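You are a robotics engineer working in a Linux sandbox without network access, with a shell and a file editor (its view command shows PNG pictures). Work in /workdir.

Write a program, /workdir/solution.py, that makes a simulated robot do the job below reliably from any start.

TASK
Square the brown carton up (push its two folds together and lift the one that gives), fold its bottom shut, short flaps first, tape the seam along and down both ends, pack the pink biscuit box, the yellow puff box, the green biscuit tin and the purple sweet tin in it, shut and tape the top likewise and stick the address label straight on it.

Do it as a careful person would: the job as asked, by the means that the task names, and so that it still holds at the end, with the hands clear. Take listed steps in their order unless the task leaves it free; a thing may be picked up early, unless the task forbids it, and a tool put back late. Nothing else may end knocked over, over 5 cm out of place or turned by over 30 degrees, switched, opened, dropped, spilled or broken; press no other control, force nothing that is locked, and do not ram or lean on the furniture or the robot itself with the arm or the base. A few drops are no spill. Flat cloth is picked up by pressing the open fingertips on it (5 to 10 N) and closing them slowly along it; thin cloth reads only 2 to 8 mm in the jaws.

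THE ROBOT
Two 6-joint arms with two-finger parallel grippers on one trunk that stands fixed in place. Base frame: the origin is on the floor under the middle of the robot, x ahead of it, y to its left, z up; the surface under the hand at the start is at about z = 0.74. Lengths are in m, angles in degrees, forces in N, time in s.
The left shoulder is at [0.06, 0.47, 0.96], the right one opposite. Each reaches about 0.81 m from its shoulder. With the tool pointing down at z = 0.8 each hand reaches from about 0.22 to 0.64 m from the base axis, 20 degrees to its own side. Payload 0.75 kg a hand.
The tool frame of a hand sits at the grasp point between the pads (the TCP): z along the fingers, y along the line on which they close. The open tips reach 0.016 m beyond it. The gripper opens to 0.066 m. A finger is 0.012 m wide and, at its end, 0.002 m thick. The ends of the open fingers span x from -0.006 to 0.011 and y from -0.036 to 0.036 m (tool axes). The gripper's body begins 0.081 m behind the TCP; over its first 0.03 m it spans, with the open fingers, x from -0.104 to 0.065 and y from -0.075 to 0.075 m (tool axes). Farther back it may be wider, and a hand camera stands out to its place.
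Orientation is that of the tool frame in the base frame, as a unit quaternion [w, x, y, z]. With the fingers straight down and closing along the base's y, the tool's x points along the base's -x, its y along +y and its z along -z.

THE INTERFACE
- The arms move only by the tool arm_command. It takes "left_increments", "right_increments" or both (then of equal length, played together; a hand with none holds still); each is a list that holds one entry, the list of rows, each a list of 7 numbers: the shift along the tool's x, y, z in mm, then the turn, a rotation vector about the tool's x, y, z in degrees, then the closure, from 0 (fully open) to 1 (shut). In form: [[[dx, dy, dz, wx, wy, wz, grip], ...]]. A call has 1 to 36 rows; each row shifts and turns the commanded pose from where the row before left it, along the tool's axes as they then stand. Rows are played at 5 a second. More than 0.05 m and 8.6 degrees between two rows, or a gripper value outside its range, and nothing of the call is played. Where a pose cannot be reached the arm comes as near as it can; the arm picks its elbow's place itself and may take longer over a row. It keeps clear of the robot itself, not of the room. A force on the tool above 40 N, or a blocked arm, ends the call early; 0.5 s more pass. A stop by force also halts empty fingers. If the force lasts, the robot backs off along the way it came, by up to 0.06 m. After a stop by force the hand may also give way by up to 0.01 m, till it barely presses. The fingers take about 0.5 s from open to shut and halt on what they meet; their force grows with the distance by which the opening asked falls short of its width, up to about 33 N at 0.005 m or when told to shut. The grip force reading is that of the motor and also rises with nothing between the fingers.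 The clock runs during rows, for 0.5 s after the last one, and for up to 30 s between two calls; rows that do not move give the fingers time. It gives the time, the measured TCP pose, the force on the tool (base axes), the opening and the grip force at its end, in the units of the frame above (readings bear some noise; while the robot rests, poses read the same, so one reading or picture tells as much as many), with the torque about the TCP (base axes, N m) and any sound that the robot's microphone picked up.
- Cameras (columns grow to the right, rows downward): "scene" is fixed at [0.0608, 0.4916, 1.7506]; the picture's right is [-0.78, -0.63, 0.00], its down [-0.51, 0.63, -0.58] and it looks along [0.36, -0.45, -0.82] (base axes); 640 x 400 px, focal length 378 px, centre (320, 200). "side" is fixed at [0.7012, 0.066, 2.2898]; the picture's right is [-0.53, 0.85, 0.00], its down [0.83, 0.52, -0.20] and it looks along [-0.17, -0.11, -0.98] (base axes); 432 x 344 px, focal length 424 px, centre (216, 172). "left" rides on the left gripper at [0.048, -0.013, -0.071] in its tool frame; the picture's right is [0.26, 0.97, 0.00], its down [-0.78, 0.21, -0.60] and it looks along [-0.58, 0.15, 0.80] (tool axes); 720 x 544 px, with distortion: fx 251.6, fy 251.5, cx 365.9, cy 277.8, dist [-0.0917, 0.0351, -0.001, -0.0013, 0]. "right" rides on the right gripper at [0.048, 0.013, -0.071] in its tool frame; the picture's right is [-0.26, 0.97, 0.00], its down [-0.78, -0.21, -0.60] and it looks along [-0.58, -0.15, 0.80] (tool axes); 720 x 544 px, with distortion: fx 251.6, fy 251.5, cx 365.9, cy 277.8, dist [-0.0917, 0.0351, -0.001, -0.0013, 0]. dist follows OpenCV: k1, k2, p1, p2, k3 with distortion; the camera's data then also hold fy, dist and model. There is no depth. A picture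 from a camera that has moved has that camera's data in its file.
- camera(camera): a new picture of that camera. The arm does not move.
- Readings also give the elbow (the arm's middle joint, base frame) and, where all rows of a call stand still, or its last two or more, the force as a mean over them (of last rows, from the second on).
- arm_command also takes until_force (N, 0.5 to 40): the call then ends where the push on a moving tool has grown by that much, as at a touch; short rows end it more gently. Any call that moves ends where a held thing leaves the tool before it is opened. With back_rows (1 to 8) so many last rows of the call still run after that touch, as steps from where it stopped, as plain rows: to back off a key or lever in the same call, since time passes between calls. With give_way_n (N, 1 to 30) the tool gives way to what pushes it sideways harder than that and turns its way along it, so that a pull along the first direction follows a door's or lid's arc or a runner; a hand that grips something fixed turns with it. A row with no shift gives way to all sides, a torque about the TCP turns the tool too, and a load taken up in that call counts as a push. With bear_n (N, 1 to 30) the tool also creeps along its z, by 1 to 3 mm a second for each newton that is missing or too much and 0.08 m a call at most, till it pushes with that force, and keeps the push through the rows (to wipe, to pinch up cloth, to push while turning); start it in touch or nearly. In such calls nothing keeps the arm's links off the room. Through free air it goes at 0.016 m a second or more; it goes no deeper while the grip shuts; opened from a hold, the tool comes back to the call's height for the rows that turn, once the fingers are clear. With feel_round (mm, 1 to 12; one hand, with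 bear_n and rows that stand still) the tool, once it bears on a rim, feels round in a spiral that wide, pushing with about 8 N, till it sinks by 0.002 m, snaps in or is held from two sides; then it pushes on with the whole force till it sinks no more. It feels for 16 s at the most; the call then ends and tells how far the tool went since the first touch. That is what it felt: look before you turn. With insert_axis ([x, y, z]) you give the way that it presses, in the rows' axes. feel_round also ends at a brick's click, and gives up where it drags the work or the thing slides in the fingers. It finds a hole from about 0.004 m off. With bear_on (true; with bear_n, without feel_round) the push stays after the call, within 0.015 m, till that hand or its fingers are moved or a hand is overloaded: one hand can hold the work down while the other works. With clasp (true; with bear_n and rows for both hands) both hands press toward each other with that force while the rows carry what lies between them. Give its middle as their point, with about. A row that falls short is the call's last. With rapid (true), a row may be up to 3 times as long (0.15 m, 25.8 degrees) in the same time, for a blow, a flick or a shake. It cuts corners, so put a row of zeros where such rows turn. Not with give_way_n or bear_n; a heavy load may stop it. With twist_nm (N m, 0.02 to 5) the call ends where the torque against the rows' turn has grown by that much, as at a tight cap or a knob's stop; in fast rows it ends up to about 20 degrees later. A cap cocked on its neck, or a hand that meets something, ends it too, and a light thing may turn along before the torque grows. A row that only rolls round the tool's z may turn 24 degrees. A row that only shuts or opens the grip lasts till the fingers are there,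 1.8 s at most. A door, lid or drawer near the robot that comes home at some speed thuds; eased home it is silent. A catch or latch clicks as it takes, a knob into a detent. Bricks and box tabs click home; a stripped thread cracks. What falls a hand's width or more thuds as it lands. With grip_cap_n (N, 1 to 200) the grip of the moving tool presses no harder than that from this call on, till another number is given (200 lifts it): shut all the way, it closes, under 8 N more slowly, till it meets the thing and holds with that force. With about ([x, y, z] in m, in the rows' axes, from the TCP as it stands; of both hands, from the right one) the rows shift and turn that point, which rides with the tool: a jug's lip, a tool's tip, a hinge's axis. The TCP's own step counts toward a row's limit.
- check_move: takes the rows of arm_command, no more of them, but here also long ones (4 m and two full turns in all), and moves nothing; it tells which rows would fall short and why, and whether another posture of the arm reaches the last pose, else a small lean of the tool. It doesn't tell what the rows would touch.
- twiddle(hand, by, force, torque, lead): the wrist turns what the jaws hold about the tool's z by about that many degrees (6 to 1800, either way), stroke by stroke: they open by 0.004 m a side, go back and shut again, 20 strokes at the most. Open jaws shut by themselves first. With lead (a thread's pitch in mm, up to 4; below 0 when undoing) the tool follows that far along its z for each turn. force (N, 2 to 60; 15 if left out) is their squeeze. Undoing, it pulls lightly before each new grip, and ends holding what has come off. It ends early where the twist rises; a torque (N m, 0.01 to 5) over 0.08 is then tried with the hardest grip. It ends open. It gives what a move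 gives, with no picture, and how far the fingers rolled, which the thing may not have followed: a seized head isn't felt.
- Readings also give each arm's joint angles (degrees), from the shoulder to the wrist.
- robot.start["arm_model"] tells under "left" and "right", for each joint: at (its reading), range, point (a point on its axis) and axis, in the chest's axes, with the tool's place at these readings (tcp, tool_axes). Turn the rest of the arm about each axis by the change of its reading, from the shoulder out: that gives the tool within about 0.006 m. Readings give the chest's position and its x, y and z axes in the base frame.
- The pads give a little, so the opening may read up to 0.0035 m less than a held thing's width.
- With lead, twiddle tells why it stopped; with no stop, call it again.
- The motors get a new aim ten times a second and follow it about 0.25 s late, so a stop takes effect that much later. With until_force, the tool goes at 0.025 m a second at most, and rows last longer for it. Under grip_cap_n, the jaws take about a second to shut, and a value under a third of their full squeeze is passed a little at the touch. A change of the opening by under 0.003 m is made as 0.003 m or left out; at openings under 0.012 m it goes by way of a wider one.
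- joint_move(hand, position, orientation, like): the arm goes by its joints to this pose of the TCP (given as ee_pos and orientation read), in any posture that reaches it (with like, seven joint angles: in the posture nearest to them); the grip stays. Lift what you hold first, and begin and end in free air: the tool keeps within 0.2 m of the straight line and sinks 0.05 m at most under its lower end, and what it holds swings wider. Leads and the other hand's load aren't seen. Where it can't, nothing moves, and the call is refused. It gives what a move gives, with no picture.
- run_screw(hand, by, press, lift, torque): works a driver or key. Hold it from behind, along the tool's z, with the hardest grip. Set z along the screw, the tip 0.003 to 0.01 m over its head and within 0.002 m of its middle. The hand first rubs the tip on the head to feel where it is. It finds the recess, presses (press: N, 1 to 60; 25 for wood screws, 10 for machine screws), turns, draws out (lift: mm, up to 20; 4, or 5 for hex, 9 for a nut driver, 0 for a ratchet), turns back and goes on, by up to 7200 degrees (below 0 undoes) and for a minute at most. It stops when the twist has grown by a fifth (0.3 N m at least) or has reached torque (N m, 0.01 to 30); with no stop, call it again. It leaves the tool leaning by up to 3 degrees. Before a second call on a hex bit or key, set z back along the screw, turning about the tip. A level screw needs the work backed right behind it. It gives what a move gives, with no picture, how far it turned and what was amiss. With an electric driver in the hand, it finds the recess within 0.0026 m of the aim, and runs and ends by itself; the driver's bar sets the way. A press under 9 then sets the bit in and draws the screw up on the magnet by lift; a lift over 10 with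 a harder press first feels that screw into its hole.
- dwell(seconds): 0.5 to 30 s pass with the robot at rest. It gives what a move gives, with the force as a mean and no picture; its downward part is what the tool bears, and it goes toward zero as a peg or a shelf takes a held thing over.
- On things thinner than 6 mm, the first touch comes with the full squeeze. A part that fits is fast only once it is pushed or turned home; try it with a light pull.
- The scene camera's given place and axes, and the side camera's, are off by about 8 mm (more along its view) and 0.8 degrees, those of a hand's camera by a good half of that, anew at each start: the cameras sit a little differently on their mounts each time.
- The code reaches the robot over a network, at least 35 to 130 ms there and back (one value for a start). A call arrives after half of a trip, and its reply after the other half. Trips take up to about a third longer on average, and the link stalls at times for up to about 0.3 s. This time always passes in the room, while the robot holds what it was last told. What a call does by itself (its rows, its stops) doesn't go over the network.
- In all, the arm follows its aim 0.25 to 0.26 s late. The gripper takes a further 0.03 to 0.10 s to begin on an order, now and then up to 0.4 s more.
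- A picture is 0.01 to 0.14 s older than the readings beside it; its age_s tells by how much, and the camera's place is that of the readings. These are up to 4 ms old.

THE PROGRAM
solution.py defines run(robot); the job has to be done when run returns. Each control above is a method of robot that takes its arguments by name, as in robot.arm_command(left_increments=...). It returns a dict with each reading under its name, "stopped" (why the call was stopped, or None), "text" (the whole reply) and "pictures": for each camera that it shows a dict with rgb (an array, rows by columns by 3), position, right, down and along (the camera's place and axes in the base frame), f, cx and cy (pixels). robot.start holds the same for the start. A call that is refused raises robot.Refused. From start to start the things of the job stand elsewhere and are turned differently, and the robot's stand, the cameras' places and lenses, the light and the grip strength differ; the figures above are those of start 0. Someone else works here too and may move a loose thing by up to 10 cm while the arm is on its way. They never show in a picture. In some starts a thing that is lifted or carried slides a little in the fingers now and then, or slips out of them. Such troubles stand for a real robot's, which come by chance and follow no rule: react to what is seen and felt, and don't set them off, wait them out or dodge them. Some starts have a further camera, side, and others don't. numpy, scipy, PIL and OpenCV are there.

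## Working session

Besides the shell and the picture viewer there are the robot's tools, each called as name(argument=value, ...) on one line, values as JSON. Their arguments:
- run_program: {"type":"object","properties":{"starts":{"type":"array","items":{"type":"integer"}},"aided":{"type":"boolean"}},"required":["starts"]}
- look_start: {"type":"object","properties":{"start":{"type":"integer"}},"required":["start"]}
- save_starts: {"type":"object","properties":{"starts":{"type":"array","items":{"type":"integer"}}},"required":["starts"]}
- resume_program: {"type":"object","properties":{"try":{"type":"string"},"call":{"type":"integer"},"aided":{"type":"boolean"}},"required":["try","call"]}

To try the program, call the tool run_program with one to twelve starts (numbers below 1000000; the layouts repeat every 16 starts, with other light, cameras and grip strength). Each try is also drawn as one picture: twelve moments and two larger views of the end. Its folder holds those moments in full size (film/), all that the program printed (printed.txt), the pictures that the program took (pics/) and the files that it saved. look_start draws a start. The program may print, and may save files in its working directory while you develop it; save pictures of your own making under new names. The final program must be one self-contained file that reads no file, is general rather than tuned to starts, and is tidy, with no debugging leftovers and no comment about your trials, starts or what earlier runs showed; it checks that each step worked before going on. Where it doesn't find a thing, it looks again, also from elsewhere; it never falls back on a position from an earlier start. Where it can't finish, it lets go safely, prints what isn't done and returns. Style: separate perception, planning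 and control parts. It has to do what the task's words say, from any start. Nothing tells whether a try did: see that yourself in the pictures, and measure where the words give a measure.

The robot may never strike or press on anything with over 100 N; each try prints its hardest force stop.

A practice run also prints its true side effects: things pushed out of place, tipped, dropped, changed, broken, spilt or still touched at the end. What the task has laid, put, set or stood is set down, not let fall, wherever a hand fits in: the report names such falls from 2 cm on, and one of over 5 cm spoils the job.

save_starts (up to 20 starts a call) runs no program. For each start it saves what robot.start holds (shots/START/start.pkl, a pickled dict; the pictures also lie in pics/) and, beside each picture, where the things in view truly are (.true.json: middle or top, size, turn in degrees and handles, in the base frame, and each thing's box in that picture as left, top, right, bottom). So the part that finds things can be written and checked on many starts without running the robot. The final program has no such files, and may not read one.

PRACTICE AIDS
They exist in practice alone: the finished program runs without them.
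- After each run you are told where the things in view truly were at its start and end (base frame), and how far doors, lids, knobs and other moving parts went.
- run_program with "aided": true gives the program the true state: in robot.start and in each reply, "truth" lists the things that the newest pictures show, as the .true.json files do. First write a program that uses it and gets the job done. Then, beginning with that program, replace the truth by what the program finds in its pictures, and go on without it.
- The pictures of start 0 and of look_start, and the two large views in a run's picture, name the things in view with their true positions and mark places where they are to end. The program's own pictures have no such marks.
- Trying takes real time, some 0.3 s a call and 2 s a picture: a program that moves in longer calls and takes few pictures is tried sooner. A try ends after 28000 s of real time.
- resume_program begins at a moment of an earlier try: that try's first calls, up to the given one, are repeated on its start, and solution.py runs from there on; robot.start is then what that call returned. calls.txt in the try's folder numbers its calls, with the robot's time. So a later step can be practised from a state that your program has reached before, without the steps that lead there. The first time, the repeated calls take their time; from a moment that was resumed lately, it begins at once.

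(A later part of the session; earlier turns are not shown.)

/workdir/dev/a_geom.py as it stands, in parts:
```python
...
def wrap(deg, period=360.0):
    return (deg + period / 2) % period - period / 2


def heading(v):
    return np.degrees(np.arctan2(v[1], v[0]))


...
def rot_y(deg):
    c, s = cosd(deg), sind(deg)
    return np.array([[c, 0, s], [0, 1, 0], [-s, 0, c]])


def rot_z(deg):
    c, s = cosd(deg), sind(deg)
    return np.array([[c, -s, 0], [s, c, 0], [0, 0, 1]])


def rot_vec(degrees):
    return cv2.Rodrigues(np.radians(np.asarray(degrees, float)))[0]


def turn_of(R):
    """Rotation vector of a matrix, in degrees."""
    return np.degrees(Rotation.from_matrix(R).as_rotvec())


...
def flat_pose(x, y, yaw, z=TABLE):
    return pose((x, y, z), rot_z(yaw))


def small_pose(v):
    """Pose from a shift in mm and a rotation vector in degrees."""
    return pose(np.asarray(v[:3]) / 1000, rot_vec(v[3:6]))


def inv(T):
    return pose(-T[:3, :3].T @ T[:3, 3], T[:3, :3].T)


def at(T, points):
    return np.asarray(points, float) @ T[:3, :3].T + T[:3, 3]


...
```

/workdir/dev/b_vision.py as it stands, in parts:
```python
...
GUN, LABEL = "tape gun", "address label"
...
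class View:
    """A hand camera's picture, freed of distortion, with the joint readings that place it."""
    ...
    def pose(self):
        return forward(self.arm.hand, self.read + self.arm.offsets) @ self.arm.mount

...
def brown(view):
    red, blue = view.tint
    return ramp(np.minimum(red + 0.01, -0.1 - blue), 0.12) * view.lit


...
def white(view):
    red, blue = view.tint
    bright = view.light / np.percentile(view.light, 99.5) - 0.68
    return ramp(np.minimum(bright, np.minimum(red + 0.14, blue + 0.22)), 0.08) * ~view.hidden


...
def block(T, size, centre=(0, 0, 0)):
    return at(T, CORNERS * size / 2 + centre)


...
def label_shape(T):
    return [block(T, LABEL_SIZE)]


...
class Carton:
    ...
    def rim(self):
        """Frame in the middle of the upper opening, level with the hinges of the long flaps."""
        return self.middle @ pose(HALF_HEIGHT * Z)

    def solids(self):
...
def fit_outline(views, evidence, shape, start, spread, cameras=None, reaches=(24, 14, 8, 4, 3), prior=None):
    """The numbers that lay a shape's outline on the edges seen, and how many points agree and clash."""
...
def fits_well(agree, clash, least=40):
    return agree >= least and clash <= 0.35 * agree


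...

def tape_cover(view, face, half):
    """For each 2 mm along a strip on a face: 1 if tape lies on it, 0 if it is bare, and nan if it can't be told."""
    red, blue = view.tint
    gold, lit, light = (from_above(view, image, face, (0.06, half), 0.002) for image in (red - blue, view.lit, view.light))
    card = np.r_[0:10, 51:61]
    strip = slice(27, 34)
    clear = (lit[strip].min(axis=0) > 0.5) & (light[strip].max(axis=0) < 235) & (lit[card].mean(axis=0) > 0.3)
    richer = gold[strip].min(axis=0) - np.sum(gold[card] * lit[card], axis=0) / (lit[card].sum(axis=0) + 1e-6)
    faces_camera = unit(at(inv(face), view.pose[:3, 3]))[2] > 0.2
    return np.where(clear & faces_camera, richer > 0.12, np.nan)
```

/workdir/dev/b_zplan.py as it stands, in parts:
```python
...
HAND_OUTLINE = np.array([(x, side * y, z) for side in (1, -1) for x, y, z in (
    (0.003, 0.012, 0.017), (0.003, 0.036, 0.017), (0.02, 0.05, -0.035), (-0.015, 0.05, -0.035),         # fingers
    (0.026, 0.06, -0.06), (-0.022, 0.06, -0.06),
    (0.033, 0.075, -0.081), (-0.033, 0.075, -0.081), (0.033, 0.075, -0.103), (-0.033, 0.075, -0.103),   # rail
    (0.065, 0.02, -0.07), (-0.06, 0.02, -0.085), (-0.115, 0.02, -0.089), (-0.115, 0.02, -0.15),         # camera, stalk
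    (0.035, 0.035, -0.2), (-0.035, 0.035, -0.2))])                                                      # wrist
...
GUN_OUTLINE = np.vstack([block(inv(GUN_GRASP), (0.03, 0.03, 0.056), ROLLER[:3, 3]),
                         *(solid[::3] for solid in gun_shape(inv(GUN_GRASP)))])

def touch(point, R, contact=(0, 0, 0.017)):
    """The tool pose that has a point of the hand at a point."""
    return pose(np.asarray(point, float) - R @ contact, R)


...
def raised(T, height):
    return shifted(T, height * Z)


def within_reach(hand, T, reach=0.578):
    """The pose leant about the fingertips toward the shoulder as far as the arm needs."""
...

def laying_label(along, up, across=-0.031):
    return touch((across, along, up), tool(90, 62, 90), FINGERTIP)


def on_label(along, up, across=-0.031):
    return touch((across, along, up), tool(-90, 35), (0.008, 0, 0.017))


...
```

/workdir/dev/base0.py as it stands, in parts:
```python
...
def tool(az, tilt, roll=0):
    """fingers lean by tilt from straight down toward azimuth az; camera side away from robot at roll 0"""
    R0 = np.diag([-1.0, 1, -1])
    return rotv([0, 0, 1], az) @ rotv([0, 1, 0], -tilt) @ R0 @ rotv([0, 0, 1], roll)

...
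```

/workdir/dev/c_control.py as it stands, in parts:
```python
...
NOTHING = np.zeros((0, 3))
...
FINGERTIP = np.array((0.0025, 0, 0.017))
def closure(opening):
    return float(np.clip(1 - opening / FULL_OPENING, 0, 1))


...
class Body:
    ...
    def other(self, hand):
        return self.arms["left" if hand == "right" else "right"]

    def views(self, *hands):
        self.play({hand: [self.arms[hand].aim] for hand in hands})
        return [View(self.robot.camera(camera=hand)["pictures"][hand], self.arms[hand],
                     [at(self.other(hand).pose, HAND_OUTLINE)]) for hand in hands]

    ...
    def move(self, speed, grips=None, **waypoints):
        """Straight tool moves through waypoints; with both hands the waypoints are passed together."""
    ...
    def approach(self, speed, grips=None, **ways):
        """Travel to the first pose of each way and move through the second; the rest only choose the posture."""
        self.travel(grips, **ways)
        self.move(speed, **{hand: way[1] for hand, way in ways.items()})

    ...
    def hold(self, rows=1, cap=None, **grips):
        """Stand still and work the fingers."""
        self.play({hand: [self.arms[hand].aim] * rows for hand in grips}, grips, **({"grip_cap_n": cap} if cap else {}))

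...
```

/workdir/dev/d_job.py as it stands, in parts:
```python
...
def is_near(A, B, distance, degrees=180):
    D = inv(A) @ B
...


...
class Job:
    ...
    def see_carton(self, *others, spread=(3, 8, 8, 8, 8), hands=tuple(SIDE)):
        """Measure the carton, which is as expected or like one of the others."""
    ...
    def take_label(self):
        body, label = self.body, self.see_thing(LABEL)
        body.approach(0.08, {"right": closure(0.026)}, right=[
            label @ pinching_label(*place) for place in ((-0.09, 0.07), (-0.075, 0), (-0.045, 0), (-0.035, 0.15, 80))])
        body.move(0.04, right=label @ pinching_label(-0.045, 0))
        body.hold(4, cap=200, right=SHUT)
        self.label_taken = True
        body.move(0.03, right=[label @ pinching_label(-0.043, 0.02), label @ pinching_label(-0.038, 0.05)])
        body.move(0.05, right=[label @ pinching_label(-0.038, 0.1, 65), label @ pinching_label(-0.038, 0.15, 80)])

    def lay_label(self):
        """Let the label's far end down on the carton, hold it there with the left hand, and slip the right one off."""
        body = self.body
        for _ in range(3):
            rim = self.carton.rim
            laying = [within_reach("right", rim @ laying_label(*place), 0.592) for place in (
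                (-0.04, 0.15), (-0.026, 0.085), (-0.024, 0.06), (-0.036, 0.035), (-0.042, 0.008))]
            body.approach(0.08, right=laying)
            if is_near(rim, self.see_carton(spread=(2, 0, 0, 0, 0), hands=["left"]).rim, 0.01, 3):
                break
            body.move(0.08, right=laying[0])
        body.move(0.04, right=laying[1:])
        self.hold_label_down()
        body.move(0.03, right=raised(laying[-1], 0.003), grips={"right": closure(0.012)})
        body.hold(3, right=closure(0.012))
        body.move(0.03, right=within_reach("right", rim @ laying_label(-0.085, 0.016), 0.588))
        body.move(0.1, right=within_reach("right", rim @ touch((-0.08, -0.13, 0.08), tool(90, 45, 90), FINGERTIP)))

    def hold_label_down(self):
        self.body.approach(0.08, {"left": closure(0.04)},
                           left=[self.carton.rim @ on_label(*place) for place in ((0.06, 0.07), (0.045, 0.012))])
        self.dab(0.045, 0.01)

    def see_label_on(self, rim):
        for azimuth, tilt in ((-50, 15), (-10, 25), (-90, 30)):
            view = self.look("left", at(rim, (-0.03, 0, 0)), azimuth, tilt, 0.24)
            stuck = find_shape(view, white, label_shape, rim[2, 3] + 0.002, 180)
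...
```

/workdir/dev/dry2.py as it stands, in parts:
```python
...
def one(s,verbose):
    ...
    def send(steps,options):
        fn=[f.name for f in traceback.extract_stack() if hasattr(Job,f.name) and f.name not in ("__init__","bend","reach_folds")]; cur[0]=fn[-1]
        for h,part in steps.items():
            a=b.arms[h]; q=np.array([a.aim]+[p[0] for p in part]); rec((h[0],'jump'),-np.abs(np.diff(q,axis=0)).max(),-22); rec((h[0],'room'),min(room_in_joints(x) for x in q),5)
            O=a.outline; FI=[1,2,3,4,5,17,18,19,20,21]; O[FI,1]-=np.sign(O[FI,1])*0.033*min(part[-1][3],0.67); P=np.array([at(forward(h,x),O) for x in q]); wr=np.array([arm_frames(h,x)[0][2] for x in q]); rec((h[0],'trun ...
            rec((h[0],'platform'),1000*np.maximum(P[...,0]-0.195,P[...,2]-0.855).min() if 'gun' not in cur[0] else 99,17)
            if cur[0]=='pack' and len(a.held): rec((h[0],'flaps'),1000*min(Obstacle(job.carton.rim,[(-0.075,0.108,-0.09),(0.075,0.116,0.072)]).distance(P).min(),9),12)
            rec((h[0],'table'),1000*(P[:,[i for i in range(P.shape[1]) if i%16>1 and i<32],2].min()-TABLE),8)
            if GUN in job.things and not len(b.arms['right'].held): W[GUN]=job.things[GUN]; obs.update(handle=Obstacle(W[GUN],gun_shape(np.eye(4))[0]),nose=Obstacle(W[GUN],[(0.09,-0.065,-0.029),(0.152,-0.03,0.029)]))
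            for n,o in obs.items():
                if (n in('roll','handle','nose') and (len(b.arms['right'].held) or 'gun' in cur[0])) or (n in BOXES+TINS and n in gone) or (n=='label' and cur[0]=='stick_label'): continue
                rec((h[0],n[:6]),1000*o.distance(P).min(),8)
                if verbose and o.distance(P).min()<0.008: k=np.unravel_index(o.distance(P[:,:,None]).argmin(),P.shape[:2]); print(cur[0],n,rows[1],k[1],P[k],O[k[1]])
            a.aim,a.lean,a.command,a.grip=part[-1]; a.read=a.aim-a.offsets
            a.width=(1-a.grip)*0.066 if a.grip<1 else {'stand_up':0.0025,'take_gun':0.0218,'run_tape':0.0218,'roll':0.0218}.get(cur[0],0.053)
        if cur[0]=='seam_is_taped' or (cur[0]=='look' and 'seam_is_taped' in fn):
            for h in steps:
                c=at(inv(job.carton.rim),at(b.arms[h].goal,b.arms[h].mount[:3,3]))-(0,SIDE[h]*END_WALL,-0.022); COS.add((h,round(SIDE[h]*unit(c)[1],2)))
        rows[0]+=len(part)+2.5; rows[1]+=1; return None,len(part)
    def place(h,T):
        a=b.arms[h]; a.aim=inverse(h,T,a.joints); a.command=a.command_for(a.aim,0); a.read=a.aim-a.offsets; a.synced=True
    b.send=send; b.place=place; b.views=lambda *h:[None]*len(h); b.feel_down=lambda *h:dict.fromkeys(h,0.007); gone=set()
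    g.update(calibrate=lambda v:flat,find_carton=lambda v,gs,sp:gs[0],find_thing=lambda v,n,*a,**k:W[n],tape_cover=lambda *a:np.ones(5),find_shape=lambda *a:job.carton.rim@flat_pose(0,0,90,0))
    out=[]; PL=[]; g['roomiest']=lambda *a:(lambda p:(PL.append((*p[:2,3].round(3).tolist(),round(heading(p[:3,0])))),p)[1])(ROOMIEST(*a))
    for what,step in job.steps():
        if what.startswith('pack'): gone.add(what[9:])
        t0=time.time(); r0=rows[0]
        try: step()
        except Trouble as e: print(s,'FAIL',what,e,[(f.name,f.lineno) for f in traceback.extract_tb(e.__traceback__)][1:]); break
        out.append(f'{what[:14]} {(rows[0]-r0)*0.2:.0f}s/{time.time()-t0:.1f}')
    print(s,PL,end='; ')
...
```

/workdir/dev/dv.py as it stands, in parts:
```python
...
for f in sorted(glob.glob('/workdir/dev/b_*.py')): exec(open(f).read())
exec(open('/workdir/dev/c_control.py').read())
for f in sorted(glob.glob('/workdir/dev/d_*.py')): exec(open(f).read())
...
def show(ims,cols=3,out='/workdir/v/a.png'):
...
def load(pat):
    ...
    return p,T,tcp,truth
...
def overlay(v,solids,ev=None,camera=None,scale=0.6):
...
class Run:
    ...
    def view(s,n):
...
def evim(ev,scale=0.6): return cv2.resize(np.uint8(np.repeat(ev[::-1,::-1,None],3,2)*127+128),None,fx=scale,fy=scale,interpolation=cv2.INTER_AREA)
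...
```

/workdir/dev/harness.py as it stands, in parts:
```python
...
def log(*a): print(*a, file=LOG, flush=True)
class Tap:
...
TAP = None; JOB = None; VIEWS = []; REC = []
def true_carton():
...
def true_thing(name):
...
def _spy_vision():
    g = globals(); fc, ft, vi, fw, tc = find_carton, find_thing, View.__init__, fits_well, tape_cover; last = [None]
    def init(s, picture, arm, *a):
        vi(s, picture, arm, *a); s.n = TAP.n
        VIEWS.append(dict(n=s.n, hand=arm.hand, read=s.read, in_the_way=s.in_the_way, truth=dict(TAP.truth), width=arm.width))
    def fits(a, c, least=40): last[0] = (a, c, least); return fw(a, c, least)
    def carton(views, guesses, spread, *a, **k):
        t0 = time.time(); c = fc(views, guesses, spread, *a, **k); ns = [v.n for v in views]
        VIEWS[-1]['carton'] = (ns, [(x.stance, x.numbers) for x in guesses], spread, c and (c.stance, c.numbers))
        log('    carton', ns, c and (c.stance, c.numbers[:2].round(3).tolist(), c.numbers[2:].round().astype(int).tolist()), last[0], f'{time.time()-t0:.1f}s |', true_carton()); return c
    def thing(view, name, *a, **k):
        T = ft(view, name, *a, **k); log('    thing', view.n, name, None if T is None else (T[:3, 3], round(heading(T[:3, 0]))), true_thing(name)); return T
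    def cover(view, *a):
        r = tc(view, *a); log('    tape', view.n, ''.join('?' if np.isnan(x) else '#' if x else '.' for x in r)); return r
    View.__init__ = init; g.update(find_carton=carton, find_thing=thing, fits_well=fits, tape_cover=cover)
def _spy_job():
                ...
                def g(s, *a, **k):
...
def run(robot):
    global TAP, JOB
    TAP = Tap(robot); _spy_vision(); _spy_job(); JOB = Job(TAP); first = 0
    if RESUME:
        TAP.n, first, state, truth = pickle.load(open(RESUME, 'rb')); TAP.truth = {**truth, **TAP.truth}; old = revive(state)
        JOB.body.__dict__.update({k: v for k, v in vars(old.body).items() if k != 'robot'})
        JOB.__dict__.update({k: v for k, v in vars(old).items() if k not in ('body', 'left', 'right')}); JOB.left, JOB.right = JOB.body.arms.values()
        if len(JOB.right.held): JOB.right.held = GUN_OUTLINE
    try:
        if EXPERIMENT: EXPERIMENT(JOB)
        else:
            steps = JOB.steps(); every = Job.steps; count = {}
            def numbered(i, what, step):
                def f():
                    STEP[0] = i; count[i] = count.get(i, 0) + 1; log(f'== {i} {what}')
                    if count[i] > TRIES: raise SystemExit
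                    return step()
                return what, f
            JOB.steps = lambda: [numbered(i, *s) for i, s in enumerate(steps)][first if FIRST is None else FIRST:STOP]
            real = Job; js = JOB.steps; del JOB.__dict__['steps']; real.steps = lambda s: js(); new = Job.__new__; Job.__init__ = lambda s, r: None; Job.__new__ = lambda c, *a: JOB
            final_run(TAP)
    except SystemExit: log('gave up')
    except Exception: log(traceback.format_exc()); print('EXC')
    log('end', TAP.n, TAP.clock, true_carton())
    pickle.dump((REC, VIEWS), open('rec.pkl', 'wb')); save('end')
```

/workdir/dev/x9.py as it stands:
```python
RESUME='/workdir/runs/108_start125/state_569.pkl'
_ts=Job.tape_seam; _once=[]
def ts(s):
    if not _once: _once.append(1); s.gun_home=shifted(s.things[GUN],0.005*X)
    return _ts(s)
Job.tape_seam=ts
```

```bash
cd /workdir/dev; sed -i 's/state_569/state_571/' x9.py; ./mk x9.py
```

```text
(no output)
```

resume_program(try="108_start125", call=571, aided=true)

```text
start 125: the program ran to its end; ended at 958 s after 67 calls; force stops 0; side effects: none; picture: runs/110_start125/film.png
truly, at the start (base frame, m): brown carton middle [0.436, -0.028, 0.742], turned -121.0 degrees; pink biscuit box middle [0.422, 0.458, 0.766], turned -158.0 degrees; brown carton inside top [0.4, -0.007, 0.818], turned -121.0 degrees; yellow puff box middle [0.458, 0.369, 0.766], turned -158.0 degrees; green biscuit tin middle [0.322, 0.417, 0.766], turned -158.0 degrees; purple sweet tin middle [0.358, 0.328, 0.766], turned -158.0 degrees; address label middle [0.619, -0.408, 0.815], turned -88.0 degrees; brown carton front bottom flap middle [0.362, 0.016, 0.742], turned to 0.0 degrees (shut 90.0, open 0.0); brown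 carton left bottom flap middle [0.383, 0.044, 0.748], turned to 0.0 degrees (shut 90.0, open 0.0); brown carton back bottom flap middle [0.286, -0.113, 0.751], turned to 0.0 degrees (shut 90.0, open 0.0); brown carton left wall middle [0.454, 0.002, 0.748], turned to 2.0 degrees (shut 90.0, open 0.0); brown carton back wall middle [0.36, -0.157, 0.751], turned to 178.0 degrees (shut 90.0, open 0.0); order board middle [0.398, 0.397, 0.744], turned -158.0 degrees; brown carton front top flap middle [0.511, -0.072, 0.742], turned to 0.0 degrees (shut 90.0, open 0.0); brown carton left top flap middle [0.525, -0.04, 0.748], turned to 0.0 degrees (shut 90.0, open 0.0); brown carton back top flap middle [0.435, -0.201, 0.751], turned to 0.0 degrees (shut 90.0, open 0.0)
truly, at the end (base frame, m): brown carton middle [0.451, 0.014, 0.79], turned -41.0 degrees; pink biscuit box middle [0.426, -0.017, 0.765], turned -41.0 degrees; brown carton inside top [0.401, -0.044, 0.748], turned -41.0 degrees; yellow puff box middle [0.382, -0.072, 0.765], turned -43.0 degrees; green biscuit tin middle [0.43, -0.024, 0.802], turned -109.0 degrees; purple sweet tin middle [0.387, -0.071, 0.802], turned -109.0 degrees; address label middle [0.384, -0.063, 0.84], turned 45.0 degrees; blue tape gun middle [0.41, -0.418, 0.769], turned 9.0 degrees; order board middle [0.398, 0.397, 0.744], turned -158.0 degrees; brown carton right top flap middle [0.458, -0.095, 0.831], turned to 94.6 degrees (shut 90.0, open 0.0); brown carton back top flap middle [0.38, -0.077, 0.838], turned to 90.4 degrees (shut 90.0, open 0.0); brown carton back wall middle [0.355, -0.106, 0.79], turned to 92.5 degrees (shut 90.0, open 0.0); brown carton right wall middle [0.488, -0.119, 0.79], turned to 87.5 degrees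 (shut 90.0, open 0.0); label feeder middle [0.646, -0.407, 0.777], turned -88.0 degrees; brown carton front top flap middle [0.426, -0.015, 0.838], turned to 90.4 degrees (shut 90.0, open 0.0); brown carton back bottom flap middle [0.38, -0.077, 0.742], turned to 90.0 degrees (shut 90.0, open 0.0)
truly, parts that move: brown carton front bottom flap turns from 90 (shut) to 0 (open) degrees: 0 at the start, -1.6 to 90.5 on the way, 90 at the end; brown carton left bottom flap turns from 90 (shut) to 0 (open) degrees: 0 at the start, -0.9 to 167.1 on the way, 89.7 at the end; brown carton back bottom flap turns from 90 (shut) to 0 (open) degrees: 0 at the start, -1.7 to 90.5 on the way, 90 at the end; brown carton left wall turns from 90 (shut) to 0 (open) degrees: 2 at the start, 2 to 135 on the way, 87.5 at the end; brown carton back wall turns from 90 (shut) to 0 (open) degrees: 178 at the start, 45 to 178 on the way, 92.5 at the end; brown carton front top flap turns from 90 (shut) to 0 (open) degrees: 0 at the start, -66.3 to 90.5 on the way, 90.4 at the end; brown carton left top flap turns from 90 (shut) to 0 (open) degrees: 0 at the start, 0 to 166 on the way, 95.9 at the end; brown carton back top flap turns from 90 (shut) to 0 (open) degrees: 0 at the start, -70.9 to 90.4 on the way, 90.4 at the end
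The carton is packed, taped and labelled.
```

```bash
cd /workdir/dev; W=170 ./lg
```

```text
110_start125/
== 16 tape the top
 > tape_seam call 571 t=857
 > tidy_gun call 571 t=857
 thing 574 tape gun (([ 0.512, -0.323, 0.769]), -87) true [0.51, -0.322, 0.769] yaw -87.0 tilt 0
 thing 584 tape gun (([ 0.412, -0.419, 0.769]), 10) true [0.41, -0.418, 0.769] yaw 9.0 tilt 0
 carton [587, 588] ('upright', [0.405, -0.048], [50, -3, 87, 86, 95, 95]) (291, 4, 100) 0.3s | mid [ 0.403 -0.046 0.79 ] yaw 50.0 tilt 90 bbf=90 btf=90 fbf=90 ftf=90 lbf=
 > seam_is_taped call 588 t=885
 tape 591 #########################################################################################################
 tape 591 ############
 tape 594 ############################################################################################?????????????
 tape 594 ############
== 17 stick the label on
 > stick_label call 594 t=892
 carton [597, 598] ('upright', [0.405, -0.049], [50, -2, 87, 86, 95, 95]) (311, 4, 100) 0.1s | mid [ 0.403 -0.046 0.79 ] yaw 50.0 tilt 90 bbf=90 btf=90 fbf~90 ftf=90 lbf=
 > take_label call 598 t=896
 thing 601 address label (([ 0.622, -0.408, 0.815]), 2) true [0.619, -0.408, 0.815] yaw -88.0 tilt 0
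 > lay_label call 607 t=913
 carton [612] ('upright', [0.404, -0.049], [50, -2, 87, 86, 95, 95]) (131, 37, 50) 0.1s | mid [ 0.401 -0.046 0.79 ] yaw 50.0 tilt 90 bbf=90 btf=90 fbf=90 ftf=90 lbf=90 lt
 > hold_label_down call 613 t=926
 carton [632, 633] ('upright', [0.405, -0.049], [49, -3, 87, 86, 95, 95]) (296, 3, 100) 0.1s | mid [ 0.403 -0.046 0.79 ] yaw 49.0 tilt 90 bbf=90 btf=90 fbf=90 ftf=90 lbf=
 > see_label_on call 633 t=950
== 18 take the hands away
 > park call 636 t=952
end 638 957.5 mid [ 0.403 -0.046 0.79 ] yaw 49.0 tilt 90 bbf=90 btf=90 fbf~90 ftf=90 lbf~90 ltf~96 lw~88 rbf~90 rtf=95 
```

```bash
cd /workdir/dev; rm -f ../v/a.png; cat > q10.py <<'E'
exec(open('dv.py').read())
R=Run('110'); v=R.view(612); c=R.job.carton
show([overlay(v,c.solids(),brown(v),scale=0.8),evim(brown(v),0.8)])
import os
for d in sorted(glob.glob('/workdir/runs/10[678]*/')):
    T=pickle.load(open(d+'state_end.pkl','rb'))[3]; l=T['address label']; c=T['brown carton']
    if l['centre'][2]>0.83: 
        mid=(np.array(c['centre'])+T['brown carton back wall']['centre'])/2; y=51+wrap(c['yaw']+90-51,180)
        print(d[-9:-1],round(wrap(l['yaw']-c['yaw'],90),1),(at(inv(flat_pose(*mid[:2],y)),l['centre'])[:2]*1000).round(),l.get('tilt'),end=' | ')
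E
python3 q10.py
```

```text
start106 -4.0 [-20.   5.] 0 | _start97 -1.0 [-28.  -1.] 0 | start103 -4.0 [-19.  -2.] 1 | start114 -3.0 [-19.   1.] 0 | start115 -1.0 [-28.  -3.] 0 | start120 -2.0 [-27.  -1.] 0 | _start15 1.0 [-32.  -0.] 1 | _start96 0.0 [-30.   3.] 0 | start117 -3.0 [-23.   2.] 0 | start121 6.0 [ 30. -37.] 0 | start122 -2.0 [-21.   3.] 1 | start123 -1.0 [-18. -11.] 0 | start126 -4.0 [-24.  -0.] 0 | _start15 0.0 [-32.   0.] 0 | 
```

View /workdir/v/a.png

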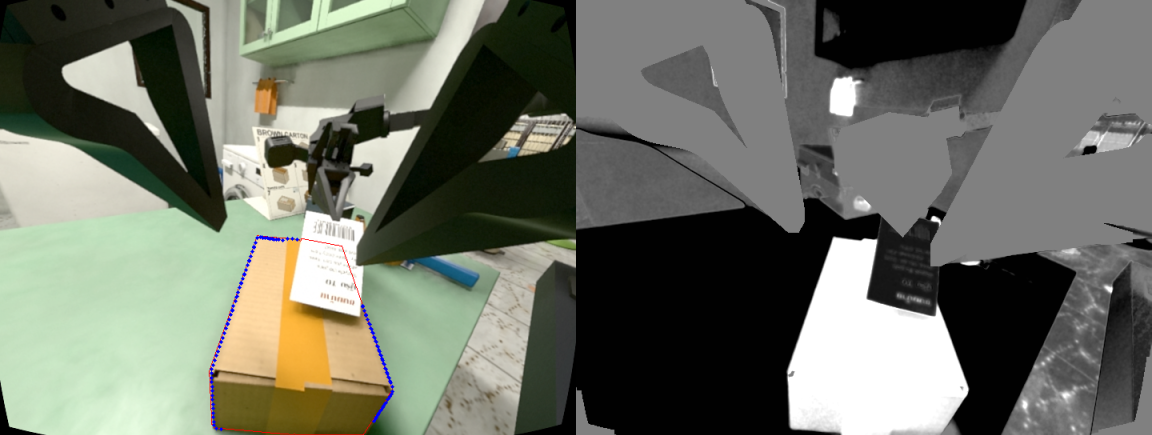

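```bash
cd /workdir/dev; rm -f ../v/a.png; cat > q10.py <<'E'
exec(open('dv.py').read())
R=Run('110'); v=R.view(612); c=R.job.carton
H=[H['right'] for n,t,w,r,H in R.rec if n<612 and 'right' in H][-1]; hand=H['pose']
print('hand in rim', at(inv(c.rim)@hand,FINGERTIP), turn_of((inv(H['goal'])@hand)[:3,:3]))
tip=at(hand,FINGERTIP)
for droop in (20,35,50):
    E=pose(tip,c.rim[:3,:3]@rot_z(90)@rot_y(droop))
    sh=lambda n:label_shape(E@small_pose(n)@pose((0.045,0,0)))
    n,a,cl=fit_outline([v],[white(v)],sh,np.zeros(6),(4,4,4,6,20,6),reaches=(40,24,14,8,4,3)); T=inv(c.rim)@E@small_pose(n)
    print(n,a,cl,'width axis',T[:3,1],'yaw',heading(-T[:3,1]),'long',T[:3,0],heading(T[:3,0])-90,'end',at(T,(0.102,0,0)))
show([overlay(v,sh(n),white(v),scale=1)[180:400,300:520]])
T=pickle.load(open(R.d+'state_end.pkl','rb'))[3]; print(at(inv(c.rim),T['address label']['centre']))
for n,t,w,r,H in R.rec:
    if 612<n<626: print(n,*[(h,(at(inv(c.rim)@x['pose'],FINGERTIP)*1000).round(),turn_of((x['pose']@inv(x['goal']))[:3,:3]).round(1)) for h,x in H.items()])
E
python3 q10.py
```

```text
hand in rim [-0.029 -0.03   0.086] [-0.254 -0.034  0.14 ]
[ 1.9    0.77  -1.514 -1.386 15.116 -4.421] 49 0 width axis [-0.997  0.057 -0.057] yaw -3.271434134246491 long [ 0.079  0.816 -0.573] -5.556657012605115 end [-0.022  0.054  0.025]
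[ 2.14   0.978 -0.825 -0.318  0.765 -4.639] 50 0 width axis [-0.997  0.063 -0.051] yaw -3.6013624979964227 long [ 0.081  0.809 -0.582] -5.712133669540506 end [-0.022  0.054  0.024]
[  2.211   0.908  -0.161   0.202 -13.908  -4.571] 50 0 width axis [-0.997  0.06  -0.052] yaw -3.472993444942981 long [ 0.079  0.806 -0.587] -5.623686189832668 end [-0.022  0.053  0.024]
[-0.024  0.006  0.001]
613 ('right', array([-29., -40.,  13.]), array([-0.1,  0.6,  0. ]))
614 ('left', array([-35.,  60.,  63.]), array([ 0.7,  0.8, -0.2]))
615 ('left', array([-33.,  44.,   5.]), array([ 0.7,  0.6, -0.4]))
616 ('left', array([-32.,  44.,   5.]), array([ 0.7,  0.6, -0.2]))
617 ('left', array([-33.,  42.,   2.]), array([ 0.1,  0.2, -0.4]))
618 ('left', array([-32.,   9.,   5.]), array([ 0.8,  0.8, -0.2]))
619 ('left', array([-32.,   7.,   2.]), array([ 0.1,  0.1, -0.2]))
620 ('right', array([-28., -41.,  12.]), array([0.1, 0.3, 0.2]))
621 ('right', array([-28., -41.,  12.]), array([0.1, 0.2, 0.3]))
622 ('right', array([-30., -84.,  16.]), array([0. , 0.2, 0.3]))
623 ('right', array([ -77., -130.,   79.]), array([0.2, 0.2, 0.3]))
624 ('left', array([-34., -21.,   6.]), array([ 0.4,  0.6, -0.1]))
625 ('left', array([-34., -23.,   2.]), array([0.1, 0.3, 0.1]))
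```

View /workdir/v/a.png

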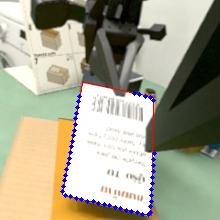

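```bash
cd /workdir/dev; for d in ../runs/10[678]*/; do awk '/^== 17/{f=1} f&&/left the tool/{print FILENAME, $0}' $d/log.txt | cut -c1-110; done; python3 - <<'E'
s=open('b_vision.py').read()
s=s.replace('''def tape_cover(''','''def find_hanging_label(view, expected):
    """The frame of the label where the fingers hold it, with x toward its free end; or None."""
    def shape(numbers):
        return label_shape(expected @ small_pose(numbers) @ pose(0.045 * X))

    numbers, agree, clash = fit_outline([view], [white(view)], shape, np.zeros(6), (4, 4, 4, 6, 20, 6),
                                        reaches=(40, 24, 14, 8, 4, 3))
    return expected @ small_pose(numbers) if fits_well(agree, clash, 30) else None


def tape_cover(''')
open('b_vision.py','w').write(s)
s=open('c_control.py').read()
s=s.replace("""                     [at(self.other(hand).pose, HAND_OUTLINE)]) for hand in hands]""","""                     [at(self.other(hand).pose, part) for part in (HAND_OUTLINE, self.other(hand).held)])
                for hand in hands]""")
open('c_control.py','w').write(s)
s=open('b_zplan.py').read()
s=s.replace('''def laying_label(along, up, across=-0.031):
    return touch((across, along, up), tool(90, 62, 90), FINGERTIP)


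def on_label(along, up, across=-0.031):
    return touch((across, along, up), tool(-90, 35), (0.008, 0, 0.017))
''','''def laying_label(along, up, turn=(0, 0, 0)):
    return touch((LABEL_LANE, along, up), rot_vec(turn) @ tool(90, 62, 90), FINGERTIP)


def on_label(along, up):
    return touch((LABEL_LANE, along, up), tool(-90, 35), (0.008, 0, 0.017))
''')
s=s.replace('''

def touch(point''','''LABEL_OUTLINE = block(np.eye(4), (0.09, 0.035, 0.105), (0.0025, 0, 0.068))
LABEL_LANE = -0.028


def touch(point''',1)
open('b_zplan.py','w').write(s)
s=open('d_job.py').read()
s=s.replace("""        self.label_taken = True
""","""        self.label_taken, self.right.held = True, LABEL_OUTLINE
""")
a=s.index("    def lay_label(self"); b=s.index("    def hold_label_down(")
s=s[:a]+'''    def lay_label(self):
        """Let the label's far end down on the carton, hold it there with the left hand, and slip the right one off."""
        body, turn = self.body, np.zeros(3)

        def laying(*way):
            return [within_reach("right", self.carton.rim @ laying_label(*place, turn), 0.59) for place in way]

        for _ in range(3):
            rim = self.carton.rim
            body.approach(0.08, right=laying((-0.04, 0.15), (-0.026, 0.085), (-0.042, 0.008)))
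            if is_near(rim, self.see_carton(spread=(2, 0, 0, 0, 0), hands=["left"]).rim, 0.01, 3):
                break
            body.move(0.08, right=raised(self.right.goal, 0.05))
        self.right.held = NOTHING
        hanging = find_hanging_label(body.views("left")[0],
                                     pose(at(self.right.pose, FINGERTIP), rim[:3, :3] @ rot_z(90) @ rot_y(35)))
        if hanging is not None:
            turn = np.clip(np.degrees(np.cross(X, (inv(self.carton.rim) @ hanging)[:3, 1])), -15, 15)
        body.move(0.04, right=laying((-0.026, 0.085), (-0.024, 0.06), (-0.036, 0.035), (-0.042, 0.008)))
        self.hold_label_down()
        body.move(0.03, {"right": closure(0.012)}, right=laying((-0.042, 0.011)))
        body.hold(3, right=closure(0.012))
        body.move(0.03, right=laying((-0.085, 0.016)))
        body.move(0.1, right=within_reach("right", rim @ touch((-0.08, -0.13, 0.08), tool(90, 45, 90), FINGERTIP)))

'''+s[b:]
open('d_job.py','w').write(s)
h=open('harness.py').read()
h=h.replace("    View.__init__ = init; g.update(","    fh = find_hanging_label\n    def hang(view, E):\n        T = fh(view, E); log('    hanging', view.n, last[0], None if T is None else np.degrees(np.cross(X, (inv(JOB.carton.rim) @ T)[:3, 1])).round(1)); return T\n    View.__init__ = init; g.update(find_hanging_label=hang, ")
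h=h.replace("if len(JOB.right.held): JOB.right.held = GUN_OUTLINE","if len(JOB.right.held) > 8: JOB.right.held = GUN_OUTLINE")
h=h.replace("    log('end', TAP.n, TAP.clock, true_carton())","    log('end', TAP.n, TAP.clock, true_carton()); T = TAP.truth\n    if T.get('address label', {}).get('centre', [0, 0, 0])[2] > 0.83 and JOB.carton: log('label', wrap(T['address label']['yaw'] - T['brown carton']['yaw'], 90), (at(inv(JOB.carton.rim), T['address label']['centre']) * 1000).round(), 'gun', true_thing(GUN))")
open('harness.py','w').write(h)
d=open('dry2.py').read()
d=d.replace("g.update(calibrate=","g.update(find_hanging_label=lambda *a:None,calibrate=").replace("cur[0]=='stick_label'","'label' in cur[0]")
open('dry2.py','w').write(d)
m=open('sm').read().replace("""snaps $(grep -o snap $d/log.txt|wc -l)\"""","""snaps $(grep -o snap $d/log.txt|wc -l) $(grep '^label' $d/log.txt | sed -E 's/ +/ /g; s/ gun.*//')\"""")
open('sm','w').write(m)
E
python3 -c "
import numpy as np
X=np.array([1,0,0]); w=np.array([-0.997,0.06,-0.052]); print(np.degrees(np.cross(X,w)), np.degrees(np.cross(w,-X)))"; python3 dry2.py 0 5 7 9 13; ./mk 'TRIES=3; ROLLER_LOG=False'
```

```text
[-0.          2.97938053  3.43774677] [0.         2.97938053 3.43774677]
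0 [(0.45, 0.03, 0), (0.38, -0.03, 0)]; 5 [(0.475, 0.045, 0), (0.38, -0.04, 16)]; 7 [(0.45, 0.045, 0), (0.38, -0.02, 0)]; 9 [(0.465, 0.06, 0), (0.38, -0.02, 0)]; 13 [(0.465, 0.06, 0), (0.38, -0.02, 0)]; take_gun r feeder {0: 6} 1
put_gun_back r room {0: 4, 13: 4, 5: 5, 7: 5, 9: 5} 5
run_tape r platform {0: 3, 5: 3, 7: 3, 9: 3, 13: 3} 5
take_label r nose {0: 4, 7: 4, 13: 4} 3
take_label r feeder {0: -15, 5: -15, 7: -15, 9: -15, 13: -15} 5
lay_label r room {0: 4, 5: 4, 7: 4, 9: 4, 13: 4} 5
turn_over l green  {5: 5} 1
turn_over l platform {5: -9} 1
turn_over r roll {5: 7} 1
drag_flat l platform {7: -5} 1
drag_flat r platform {9: 17} 1
[('left', np.float64(0.5)), ('right', np.float64(0.41)), ('right', np.float64(0.44))]
```

```bash
cd /workdir/dev; grep -A3 "^== 7" ../runs/108_start117/log.txt | cut -c1-120; grep -A8 "^== 7" ../runs/108_start117/log.txt | grep carton | tail -2 | cut -c1-120; sed -i "s/            if cur\[0\]=='pack' and len(a.held)/            pl=np.maximum(P[...,0]-0.195,P[...,2]-0.855)\n            if verbose and pl.min()<0.01 and 'gun' not in cur[0]: k=np.unravel_index(pl.argmin(),pl.shape); print(cur[0],h,'platform',k,len(P),P[k],O[k[1]])\n&/" dry2.py; python3 dry2.py 5 | grep platform; python3 dry2.py 7 | grep platform
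```

```text
== 7 set the carton straight
  > set_straight  call 349 t=487
    carton [352, 353] ('bottom up', [0.405, -0.042], [59, 4, 90, 90, 95, 95]) (256, 42, 100) 0.1s | mid [ 0.406 -0.038  
    carton [365, 366] ('bottom up', [0.378, -0.041], [14, 3, 90, 90, 95, 95]) (226, 27, 100) 0.1s | mid [ 0.376 -0.036  
    carton [365, 366] ('bottom up', [0.378, -0.041], [14, 3, 90, 90, 95, 95]) (226, 27, 100) 0.1s | mid [ 0.376 -0.036  
    carton [379, 380] ('upright', [0.368, -0.045], [12, -1, 0, 2, 0, 5]) (137, 27, 100) 0.1s | mid [ 0.366 -0.04   0.79 
turn_over left platform (np.int64(22), np.int64(29)) 23 [0.189 0.2   0.841] [-0.115 -0.02  -0.15 ]
turn_over left platform (np.int64(0), np.int64(29)) 3 [0.189 0.2   0.841] [-0.115 -0.02  -0.15 ]
turn_over left platform (np.int64(3), np.int64(29)) 6 [0.186 0.212 0.846] [-0.115 -0.02  -0.15 ]
turn_over left platform (np.int64(0), np.int64(29)) 5 [0.185 0.215 0.859] [-0.115 -0.02  -0.15 ]
run_tape right platform (np.int64(6), np.int64(6)) 7 [0.125 0.087 0.862] [ 0.033  0.075 -0.081]
run_tape right platform (np.int64(2), np.int64(6)) 3 [0.129 0.083 0.859] [ 0.033  0.075 -0.081]
run_tape right platform (np.int64(2), np.int64(6)) 3 [0.135 0.078 0.858] [ 0.033  0.075 -0.081]
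run_tape right platform (np.int64(0), np.int64(6)) 2 [0.135 0.078 0.858] [ 0.033  0.075 -0.081]
run_tape right platform (np.int64(0), np.int64(6)) 3 [0.137 0.079 0.859] [ 0.033  0.075 -0.081]
run_tape right platform (np.int64(0), np.int64(6)) 3 [0.14  0.079 0.861] [ 0.033  0.075 -0.081]
run_tape right platform (np.int64(0), np.int64(6)) 21 [0.143 0.079 0.864] [ 0.033  0.075 -0.081]
turn_over l platform {5: -9} 1
run_tape r platform {5: 3} 1
drag_flat left platform (np.int64(4), np.int64(10)) 5 [0.19  0.093 0.844] [ 0.065  0.02  -0.07 ]
drag_flat left platform (np.int64(0), np.int64(10)) 17 [0.19  0.093 0.844] [ 0.065  0.02  -0.07 ]
run_tape right platform (np.int64(6), np.int64(6)) 7 [0.125 0.087 0.862] [ 0.033  0.075 -0.081]
run_tape right platform (np.int64(2), np.int64(6)) 3 [0.129 0.083 0.859] [ 0.033  0.075 -0.081]
run_tape right platform (np.int64(2), np.int64(6)) 3 [0.135 0.078 0.858] [ 0.033  0.075 -0.081]
run_tape right platform (np.int64(0), np.int64(6)) 2 [0.135 0.078 0.858] [ 0.033  0.075 -0.081]
run_tape right platform (np.int64(0), np.int64(6)) 3 [0.137 0.079 0.859] [ 0.033  0.075 -0.081]
run_tape right platform (np.int64(0), np.int64(6)) 3 [0.14  0.079 0.861] [ 0.033  0.075 -0.081]
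run_tape right platform (np.int64(0), np.int64(6)) 21 [0.143 0.079 0.864] [ 0.033  0.075 -0.081]
drag_flat l platform {7: -5} 1
run_tape r platform {7: 3} 1
```

run_program(starts=[133,135,137,141,129,130,131,128,132,140], aided=true)

```text
start 133: the program ran to its end; ended at 929 s after 541 calls; force stops 0; side effects: none; picture: runs/111_start133/film.png
truly, at the start (base frame, m): brown carton middle [0.361, 0.01, 0.742], turned -92.0 degrees; pink biscuit box middle [0.347, 0.359, 0.766], turned -81.0 degrees; brown carton inside top [0.319, 0.011, 0.818], turned -92.0 degrees; yellow puff box middle [0.442, 0.374, 0.766], turned -81.0 degrees; green biscuit tin middle [0.364, 0.252, 0.766], turned -81.0 degrees; purple sweet tin middle [0.459, 0.267, 0.766], turned -81.0 degrees; address label middle [0.57, -0.331, 0.815], turned -89.0 degrees; brown carton left wall middle [0.362, 0.045, 0.748], turned to 2.0 degrees (shut 90.0, open 0.0); brown carton left bottom flap middle [0.28, 0.048, 0.748], turned to 0.0 degrees (shut 90.0, open 0.0); brown carton front bottom flap middle [0.274, 0.013, 0.742], turned to 0.0 degrees (shut 90.0, open 0.0); brown carton left top flap middle [0.444, 0.042, 0.748], turned to 0.0 degrees (shut 90.0, open 0.0); order board middle [0.402, 0.322, 0.744], turned -81.0 degrees; brown carton front top flap middle [0.447, 0.007, 0.742], turned to 0.0 degrees (shut 90.0, open 0.0); brown carton back wall middle [0.355, -0.14, 0.751], turned to 178.0 degrees (shut 90.0, open 0.0); brown carton back bottom flap middle [0.269, -0.137, 0.751], turned to 0.0 degrees (shut 90.0, open 0.0); brown carton back top flap middle [0.441, -0.143, 0.751], turned to 0.0 degrees (shut 90.0, open 0.0)
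truly, at the end (base frame, m): brown carton middle [0.45, 0.021, 0.79], turned -38.0 degrees; pink biscuit box middle [0.424, -0.013, 0.765], turned -38.0 degrees; brown carton inside top [0.402, -0.039, 0.748], turned -38.0 degrees; yellow puff box middle [0.385, -0.068, 0.765], turned -39.0 degrees; green biscuit tin middle [0.43, -0.017, 0.802], turned -30.0 degrees; purple sweet tin middle [0.39, -0.068, 0.802], turned -30.0 degrees; address label middle [0.387, -0.063, 0.84], turned 52.0 degrees; blue tape gun middle [0.373, -0.373, 0.769], turned 10.0 degrees; order board middle [0.402, 0.322, 0.744], turned -81.0 degrees; label feeder middle [0.596, -0.331, 0.777], turned -89.0 degrees; brown carton right top flap middle [0.462, -0.088, 0.831], turned to 94.6 degrees (shut 90.0, open 0.0); brown carton back top flap middle [0.383, -0.073, 0.838], turned to 90.4 degrees (shut 90.0, open 0.0); brown carton back wall middle [0.359, -0.103, 0.79], turned to 92.4 degrees (shut 90.0, open 0.0); brown carton right wall middle [0.492, -0.111, 0.79], turned to 87.6 degrees (shut 90.0, open 0.0); brown carton front top flap middle [0.426, -0.009, 0.838], turned to 90.4 degrees (shut 90.0, open 0.0); brown carton back bottom flap middle [0.383, -0.073, 0.742], turned to 90.0 degrees (shut 90.0, open 0.0)
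truly, parts that move: brown carton left wall turns from 90 (shut) to 0 (open) degrees: 2 at the start, 2 to 135 on the way, 87.6 at the end; brown carton left bottom flap turns from 90 (shut) to 0 (open) degrees: 0 at the start, -0.4 to 164.5 on the way, 89.7 at the end; brown carton front bottom flap turns from 90 (shut) to 0 (open) degrees: 0 at the start, -0.4 to 90.5 on the way, 90 at the end; brown carton left top flap turns from 90 (shut) to 0 (open) degrees: 0 at the start, 0 to 164.2 on the way, 95.6 at the end; brown carton front top flap turns from 90 (shut) to 0 (open) degrees: 0 at the start, -69.4 to 90.5 on the way, 90.4 at the end; brown carton back wall turns from 90 (shut) to 0 (open) degrees: 178 at the start, 45 to 178 on the way, 92.4 at the end; brown carton back bottom flap turns from 90 (shut) to 0 (open) degrees: 0 at the start, -0.4 to 90.5 on the way, 90 at the end; brown carton back top flap turns from 90 (shut) to 0 (open) degrees: 0 at the start, -65.7 to 90.5 on the way, 90.4 at the end
The carton is packed, taped and labelled.

start 135: the program ran to its end; ended at 878 s after 550 calls; force stops 0; side effects: none; picture: runs/111_start135/film.png
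truly, at the start (base frame, m): brown carton middle [0.311, 0.059, 0.742], turned -63.0 degrees; pink biscuit box middle [0.457, 0.376, 0.766], turned 152.0 degrees; brown carton inside top [0.274, 0.04, 0.818], turned -63.0 degrees; yellow puff box middle [0.412, 0.291, 0.766], turned 152.0 degrees; green biscuit tin middle [0.361, 0.426, 0.766], turned 152.0 degrees; purple sweet tin middle [0.316, 0.341, 0.766], turned 152.0 degrees; address label middle [0.568, -0.416, 0.815], turned -97.0 degrees; order board middle [0.394, 0.354, 0.744], turned 152.0 degrees; brown carton back bottom flap middle [0.304, -0.114, 0.751], turned to 0.0 degrees (shut 90.0, open 0.0); brown carton back wall middle [0.38, -0.074, 0.751], turned to 178.0 degrees (shut 90.0, open 0.0); brown carton front bottom flap middle [0.235, 0.019, 0.742], turned to 0.0 degrees (shut 90.0, open 0.0); brown carton left bottom flap middle [0.222, 0.052, 0.748], turned to 0.0 degrees (shut 90.0, open 0.0); brown carton left wall middle [0.295, 0.09, 0.748], turned to 2.0 degrees (shut 90.0, open 0.0); brown carton left top flap middle [0.368, 0.128, 0.748], turned to 0.0 degrees (shut 90.0, open 0.0); brown carton back top flap middle [0.457, -0.034, 0.751], turned to 0.0 degrees (shut 90.0, open 0.0); brown carton front top flap middle [0.388, 0.099, 0.742], turned to 0.0 degrees (shut 90.0, open 0.0)
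truly, at the end (base frame, m): brown carton middle [0.444, 0.018, 0.79], turned -38.0 degrees; pink biscuit box middle [0.421, -0.014, 0.765], turned 141.0 degrees; yellow puff box middle [0.377, -0.07, 0.765], turned 142.0 degrees; green biscuit tin middle [0.421, -0.022, 0.802], turned -156.0 degrees; purple sweet tin middle [0.384, -0.068, 0.802], turned -155.0 degrees; address label middle [0.381, -0.065, 0.84], turned 52.0 degrees; blue tape gun middle [0.361, -0.392, 0.769], turned 9.0 degrees; order board middle [0.394, 0.354, 0.744], turned 152.0 degrees; brown carton right top flap middle [0.456, -0.092, 0.829], turned to 97.5 degrees (shut 90.0, open 0.0); label feeder middle [0.594, -0.419, 0.777], turned -97.0 degrees; brown carton back top flap middle [0.377, -0.077, 0.838], turned to 90.5 degrees (shut 90.0, open 0.0); brown carton back wall middle [0.353, -0.107, 0.79], turned to 92.5 degrees (shut 90.0, open 0.0); brown carton right wall middle [0.486, -0.114, 0.79], turned to 87.5 degrees (shut 90.0, open 0.0); brown carton front top flap middle [0.42, -0.012, 0.838], turned to 90.4 degrees (shut 90.0, open 0.0); brown carton back bottom flap middle [0.377, -0.077, 0.742], turned to 90.0 degrees (shut 90.0, open 0.0); brown carton left top flap middle [0.342, 0.002, 0.83], turned to 95.6 degrees (shut 90.0, open 0.0)
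truly, parts that move: brown carton back bottom flap turns from 90 (shut) to 0 (open) degrees: 0 at the start, 0 to 90.5 on the way, 90 at the end; brown carton back wall turns from 90 (shut) to 0 (open) degrees: 178 at the start, 45 to 178 on the way, 92.5 at the end; brown carton front bottom flap turns from 90 (shut) to 0 (open) degrees: 0 at the start, 0 to 90.5 on the way, 90 at the end; brown carton left bottom flap turns from 90 (shut) to 0 (open) degrees: 0 at the start, -0.4 to 167.9 on the way, 89.7 at the end; brown carton left wall turns from 90 (shut) to 0 (open) degrees: 2 at the start, 2 to 135 on the way, 87.5 at the end; brown carton left top flap turns from 90 (shut) to 0 (open) degrees: 0 at the start, 0 to 165.4 on the way, 95.6 at the end; brown carton back top flap turns from 90 (shut) to 0 (open) degrees: 0 at the start, -72.4 to 90.5 on the way, 90.5 at the end; brown carton front top flap turns from 90 (shut) to 0 (open) degrees: 0 at the start, -67.2 to 90.5 on the way, 90.4 at the end
The carton is packed, taped and labelled.

start 137: the program ran to its end; ended at 897 s after 559 calls; force stops 0; side effects: none; picture: runs/111_start137/film.png
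truly, at the start (base frame, m): brown carton middle [0.401, 0.11, 0.742], turned -117.0 degrees; pink biscuit box middle [0.434, 0.437, 0.766], turned 173.0 degrees; brown carton inside top [0.363, 0.129, 0.818], turned -117.0 degrees; yellow puff box middle [0.423, 0.341, 0.766], turned 173.0 degrees; green biscuit tin middle [0.327, 0.449, 0.766], turned 173.0 degrees; purple sweet tin middle [0.316, 0.354, 0.766], turned 173.0 degrees; address label middle [0.565, -0.326, 0.815], turned -85.0 degrees; brown carton back bottom flap middle [0.256, 0.015, 0.751], turned to 0.0 degrees (shut 90.0, open 0.0); brown carton back wall middle [0.333, -0.024, 0.751], turned to 178.0 degrees (shut 90.0, open 0.0); order board middle [0.384, 0.394, 0.744], turned 173.0 degrees; brown carton back top flap middle [0.41, -0.063, 0.751], turned to 0.0 degrees (shut 90.0, open 0.0); brown carton front bottom flap middle [0.324, 0.149, 0.742], turned to 0.0 degrees (shut 90.0, open 0.0); brown carton left bottom flap middle [0.343, 0.178, 0.748], turned to 0.0 degrees (shut 90.0, open 0.0); brown carton left wall middle [0.417, 0.141, 0.748], turned to 2.0 degrees (shut 90.0, open 0.0); brown carton front top flap middle [0.478, 0.071, 0.742], turned to 0.0 degrees (shut 90.0, open 0.0); brown carton left top flap middle [0.49, 0.104, 0.748], turned to 0.0 degrees (shut 90.0, open 0.0)
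truly, at the end (base frame, m): brown carton middle [0.445, 0.015, 0.79], turned -40.0 degrees; pink biscuit box middle [0.423, -0.018, 0.765], turned 139.0 degrees; yellow puff box middle [0.376, -0.07, 0.765], turned 142.0 degrees; green biscuit tin middle [0.424, -0.02, 0.802], turned -137.0 degrees; purple sweet tin middle [0.382, -0.068, 0.802], turned -137.0 degrees; address label middle [0.379, -0.068, 0.84], turned 51.0 degrees; blue tape gun middle [0.359, -0.379, 0.769], turned 10.0 degrees; order board middle [0.384, 0.394, 0.744], turned 173.0 degrees; label feeder middle [0.591, -0.323, 0.777], turned -85.0 degrees; brown carton right top flap middle [0.454, -0.094, 0.831], turned to 94.2 degrees (shut 90.0, open 0.0); brown carton back top flap middle [0.376, -0.078, 0.838], turned to 90.4 degrees (shut 90.0, open 0.0); brown carton back wall middle [0.352, -0.107, 0.79], turned to 92.5 degrees (shut 90.0, open 0.0); brown carton right wall middle [0.484, -0.117, 0.79], turned to 87.5 degrees (shut 90.0, open 0.0); brown carton front top flap middle [0.42, -0.014, 0.838], turned to 90.4 degrees (shut 90.0, open 0.0); brown carton back bottom flap middle [0.376, -0.078, 0.742], turned to 90.0 degrees (shut 90.0, open 0.0); brown carton left top flap middle [0.342, 0.002, 0.831], turned to 94.9 degrees (shut 90.0, open 0.0)
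truly, parts that move: brown carton back bottom flap turns from 90 (shut) to 0 (open) degrees: 0 at the start, -0.4 to 90.5 on the way, 90 at the end; brown carton back wall turns from 90 (shut) to 0 (open) degrees: 178 at the start, 45 to 178 on the way, 92.5 at the end; brown carton back top flap turns from 90 (shut) to 0 (open) degrees: 0 at the start, -72.9 to 90.4 on the way, 90.4 at the end; brown carton front bottom flap turns from 90 (shut) to 0 (open) degrees: 0 at the start, -0.4 to 90.4 on the way, 90 at the end; brown carton left bottom flap turns from 90 (shut) to 0 (open) degrees: 0 at the start, -0.8 to 163.4 on the way, 89.7 at the end; brown carton left wall turns from 90 (shut) to 0 (open) degrees: 2 at the start, 2 to 135 on the way, 87.5 at the end; brown carton front top flap turns from 90 (shut) to 0 (open) degrees: 0 at the start, -66.9 to 90.4 on the way, 90.4 at the end; brown carton left top flap turns from 90 (shut) to 0 (open) degrees: 0 at the start, 0 to 163 on the way, 94.9 at the end
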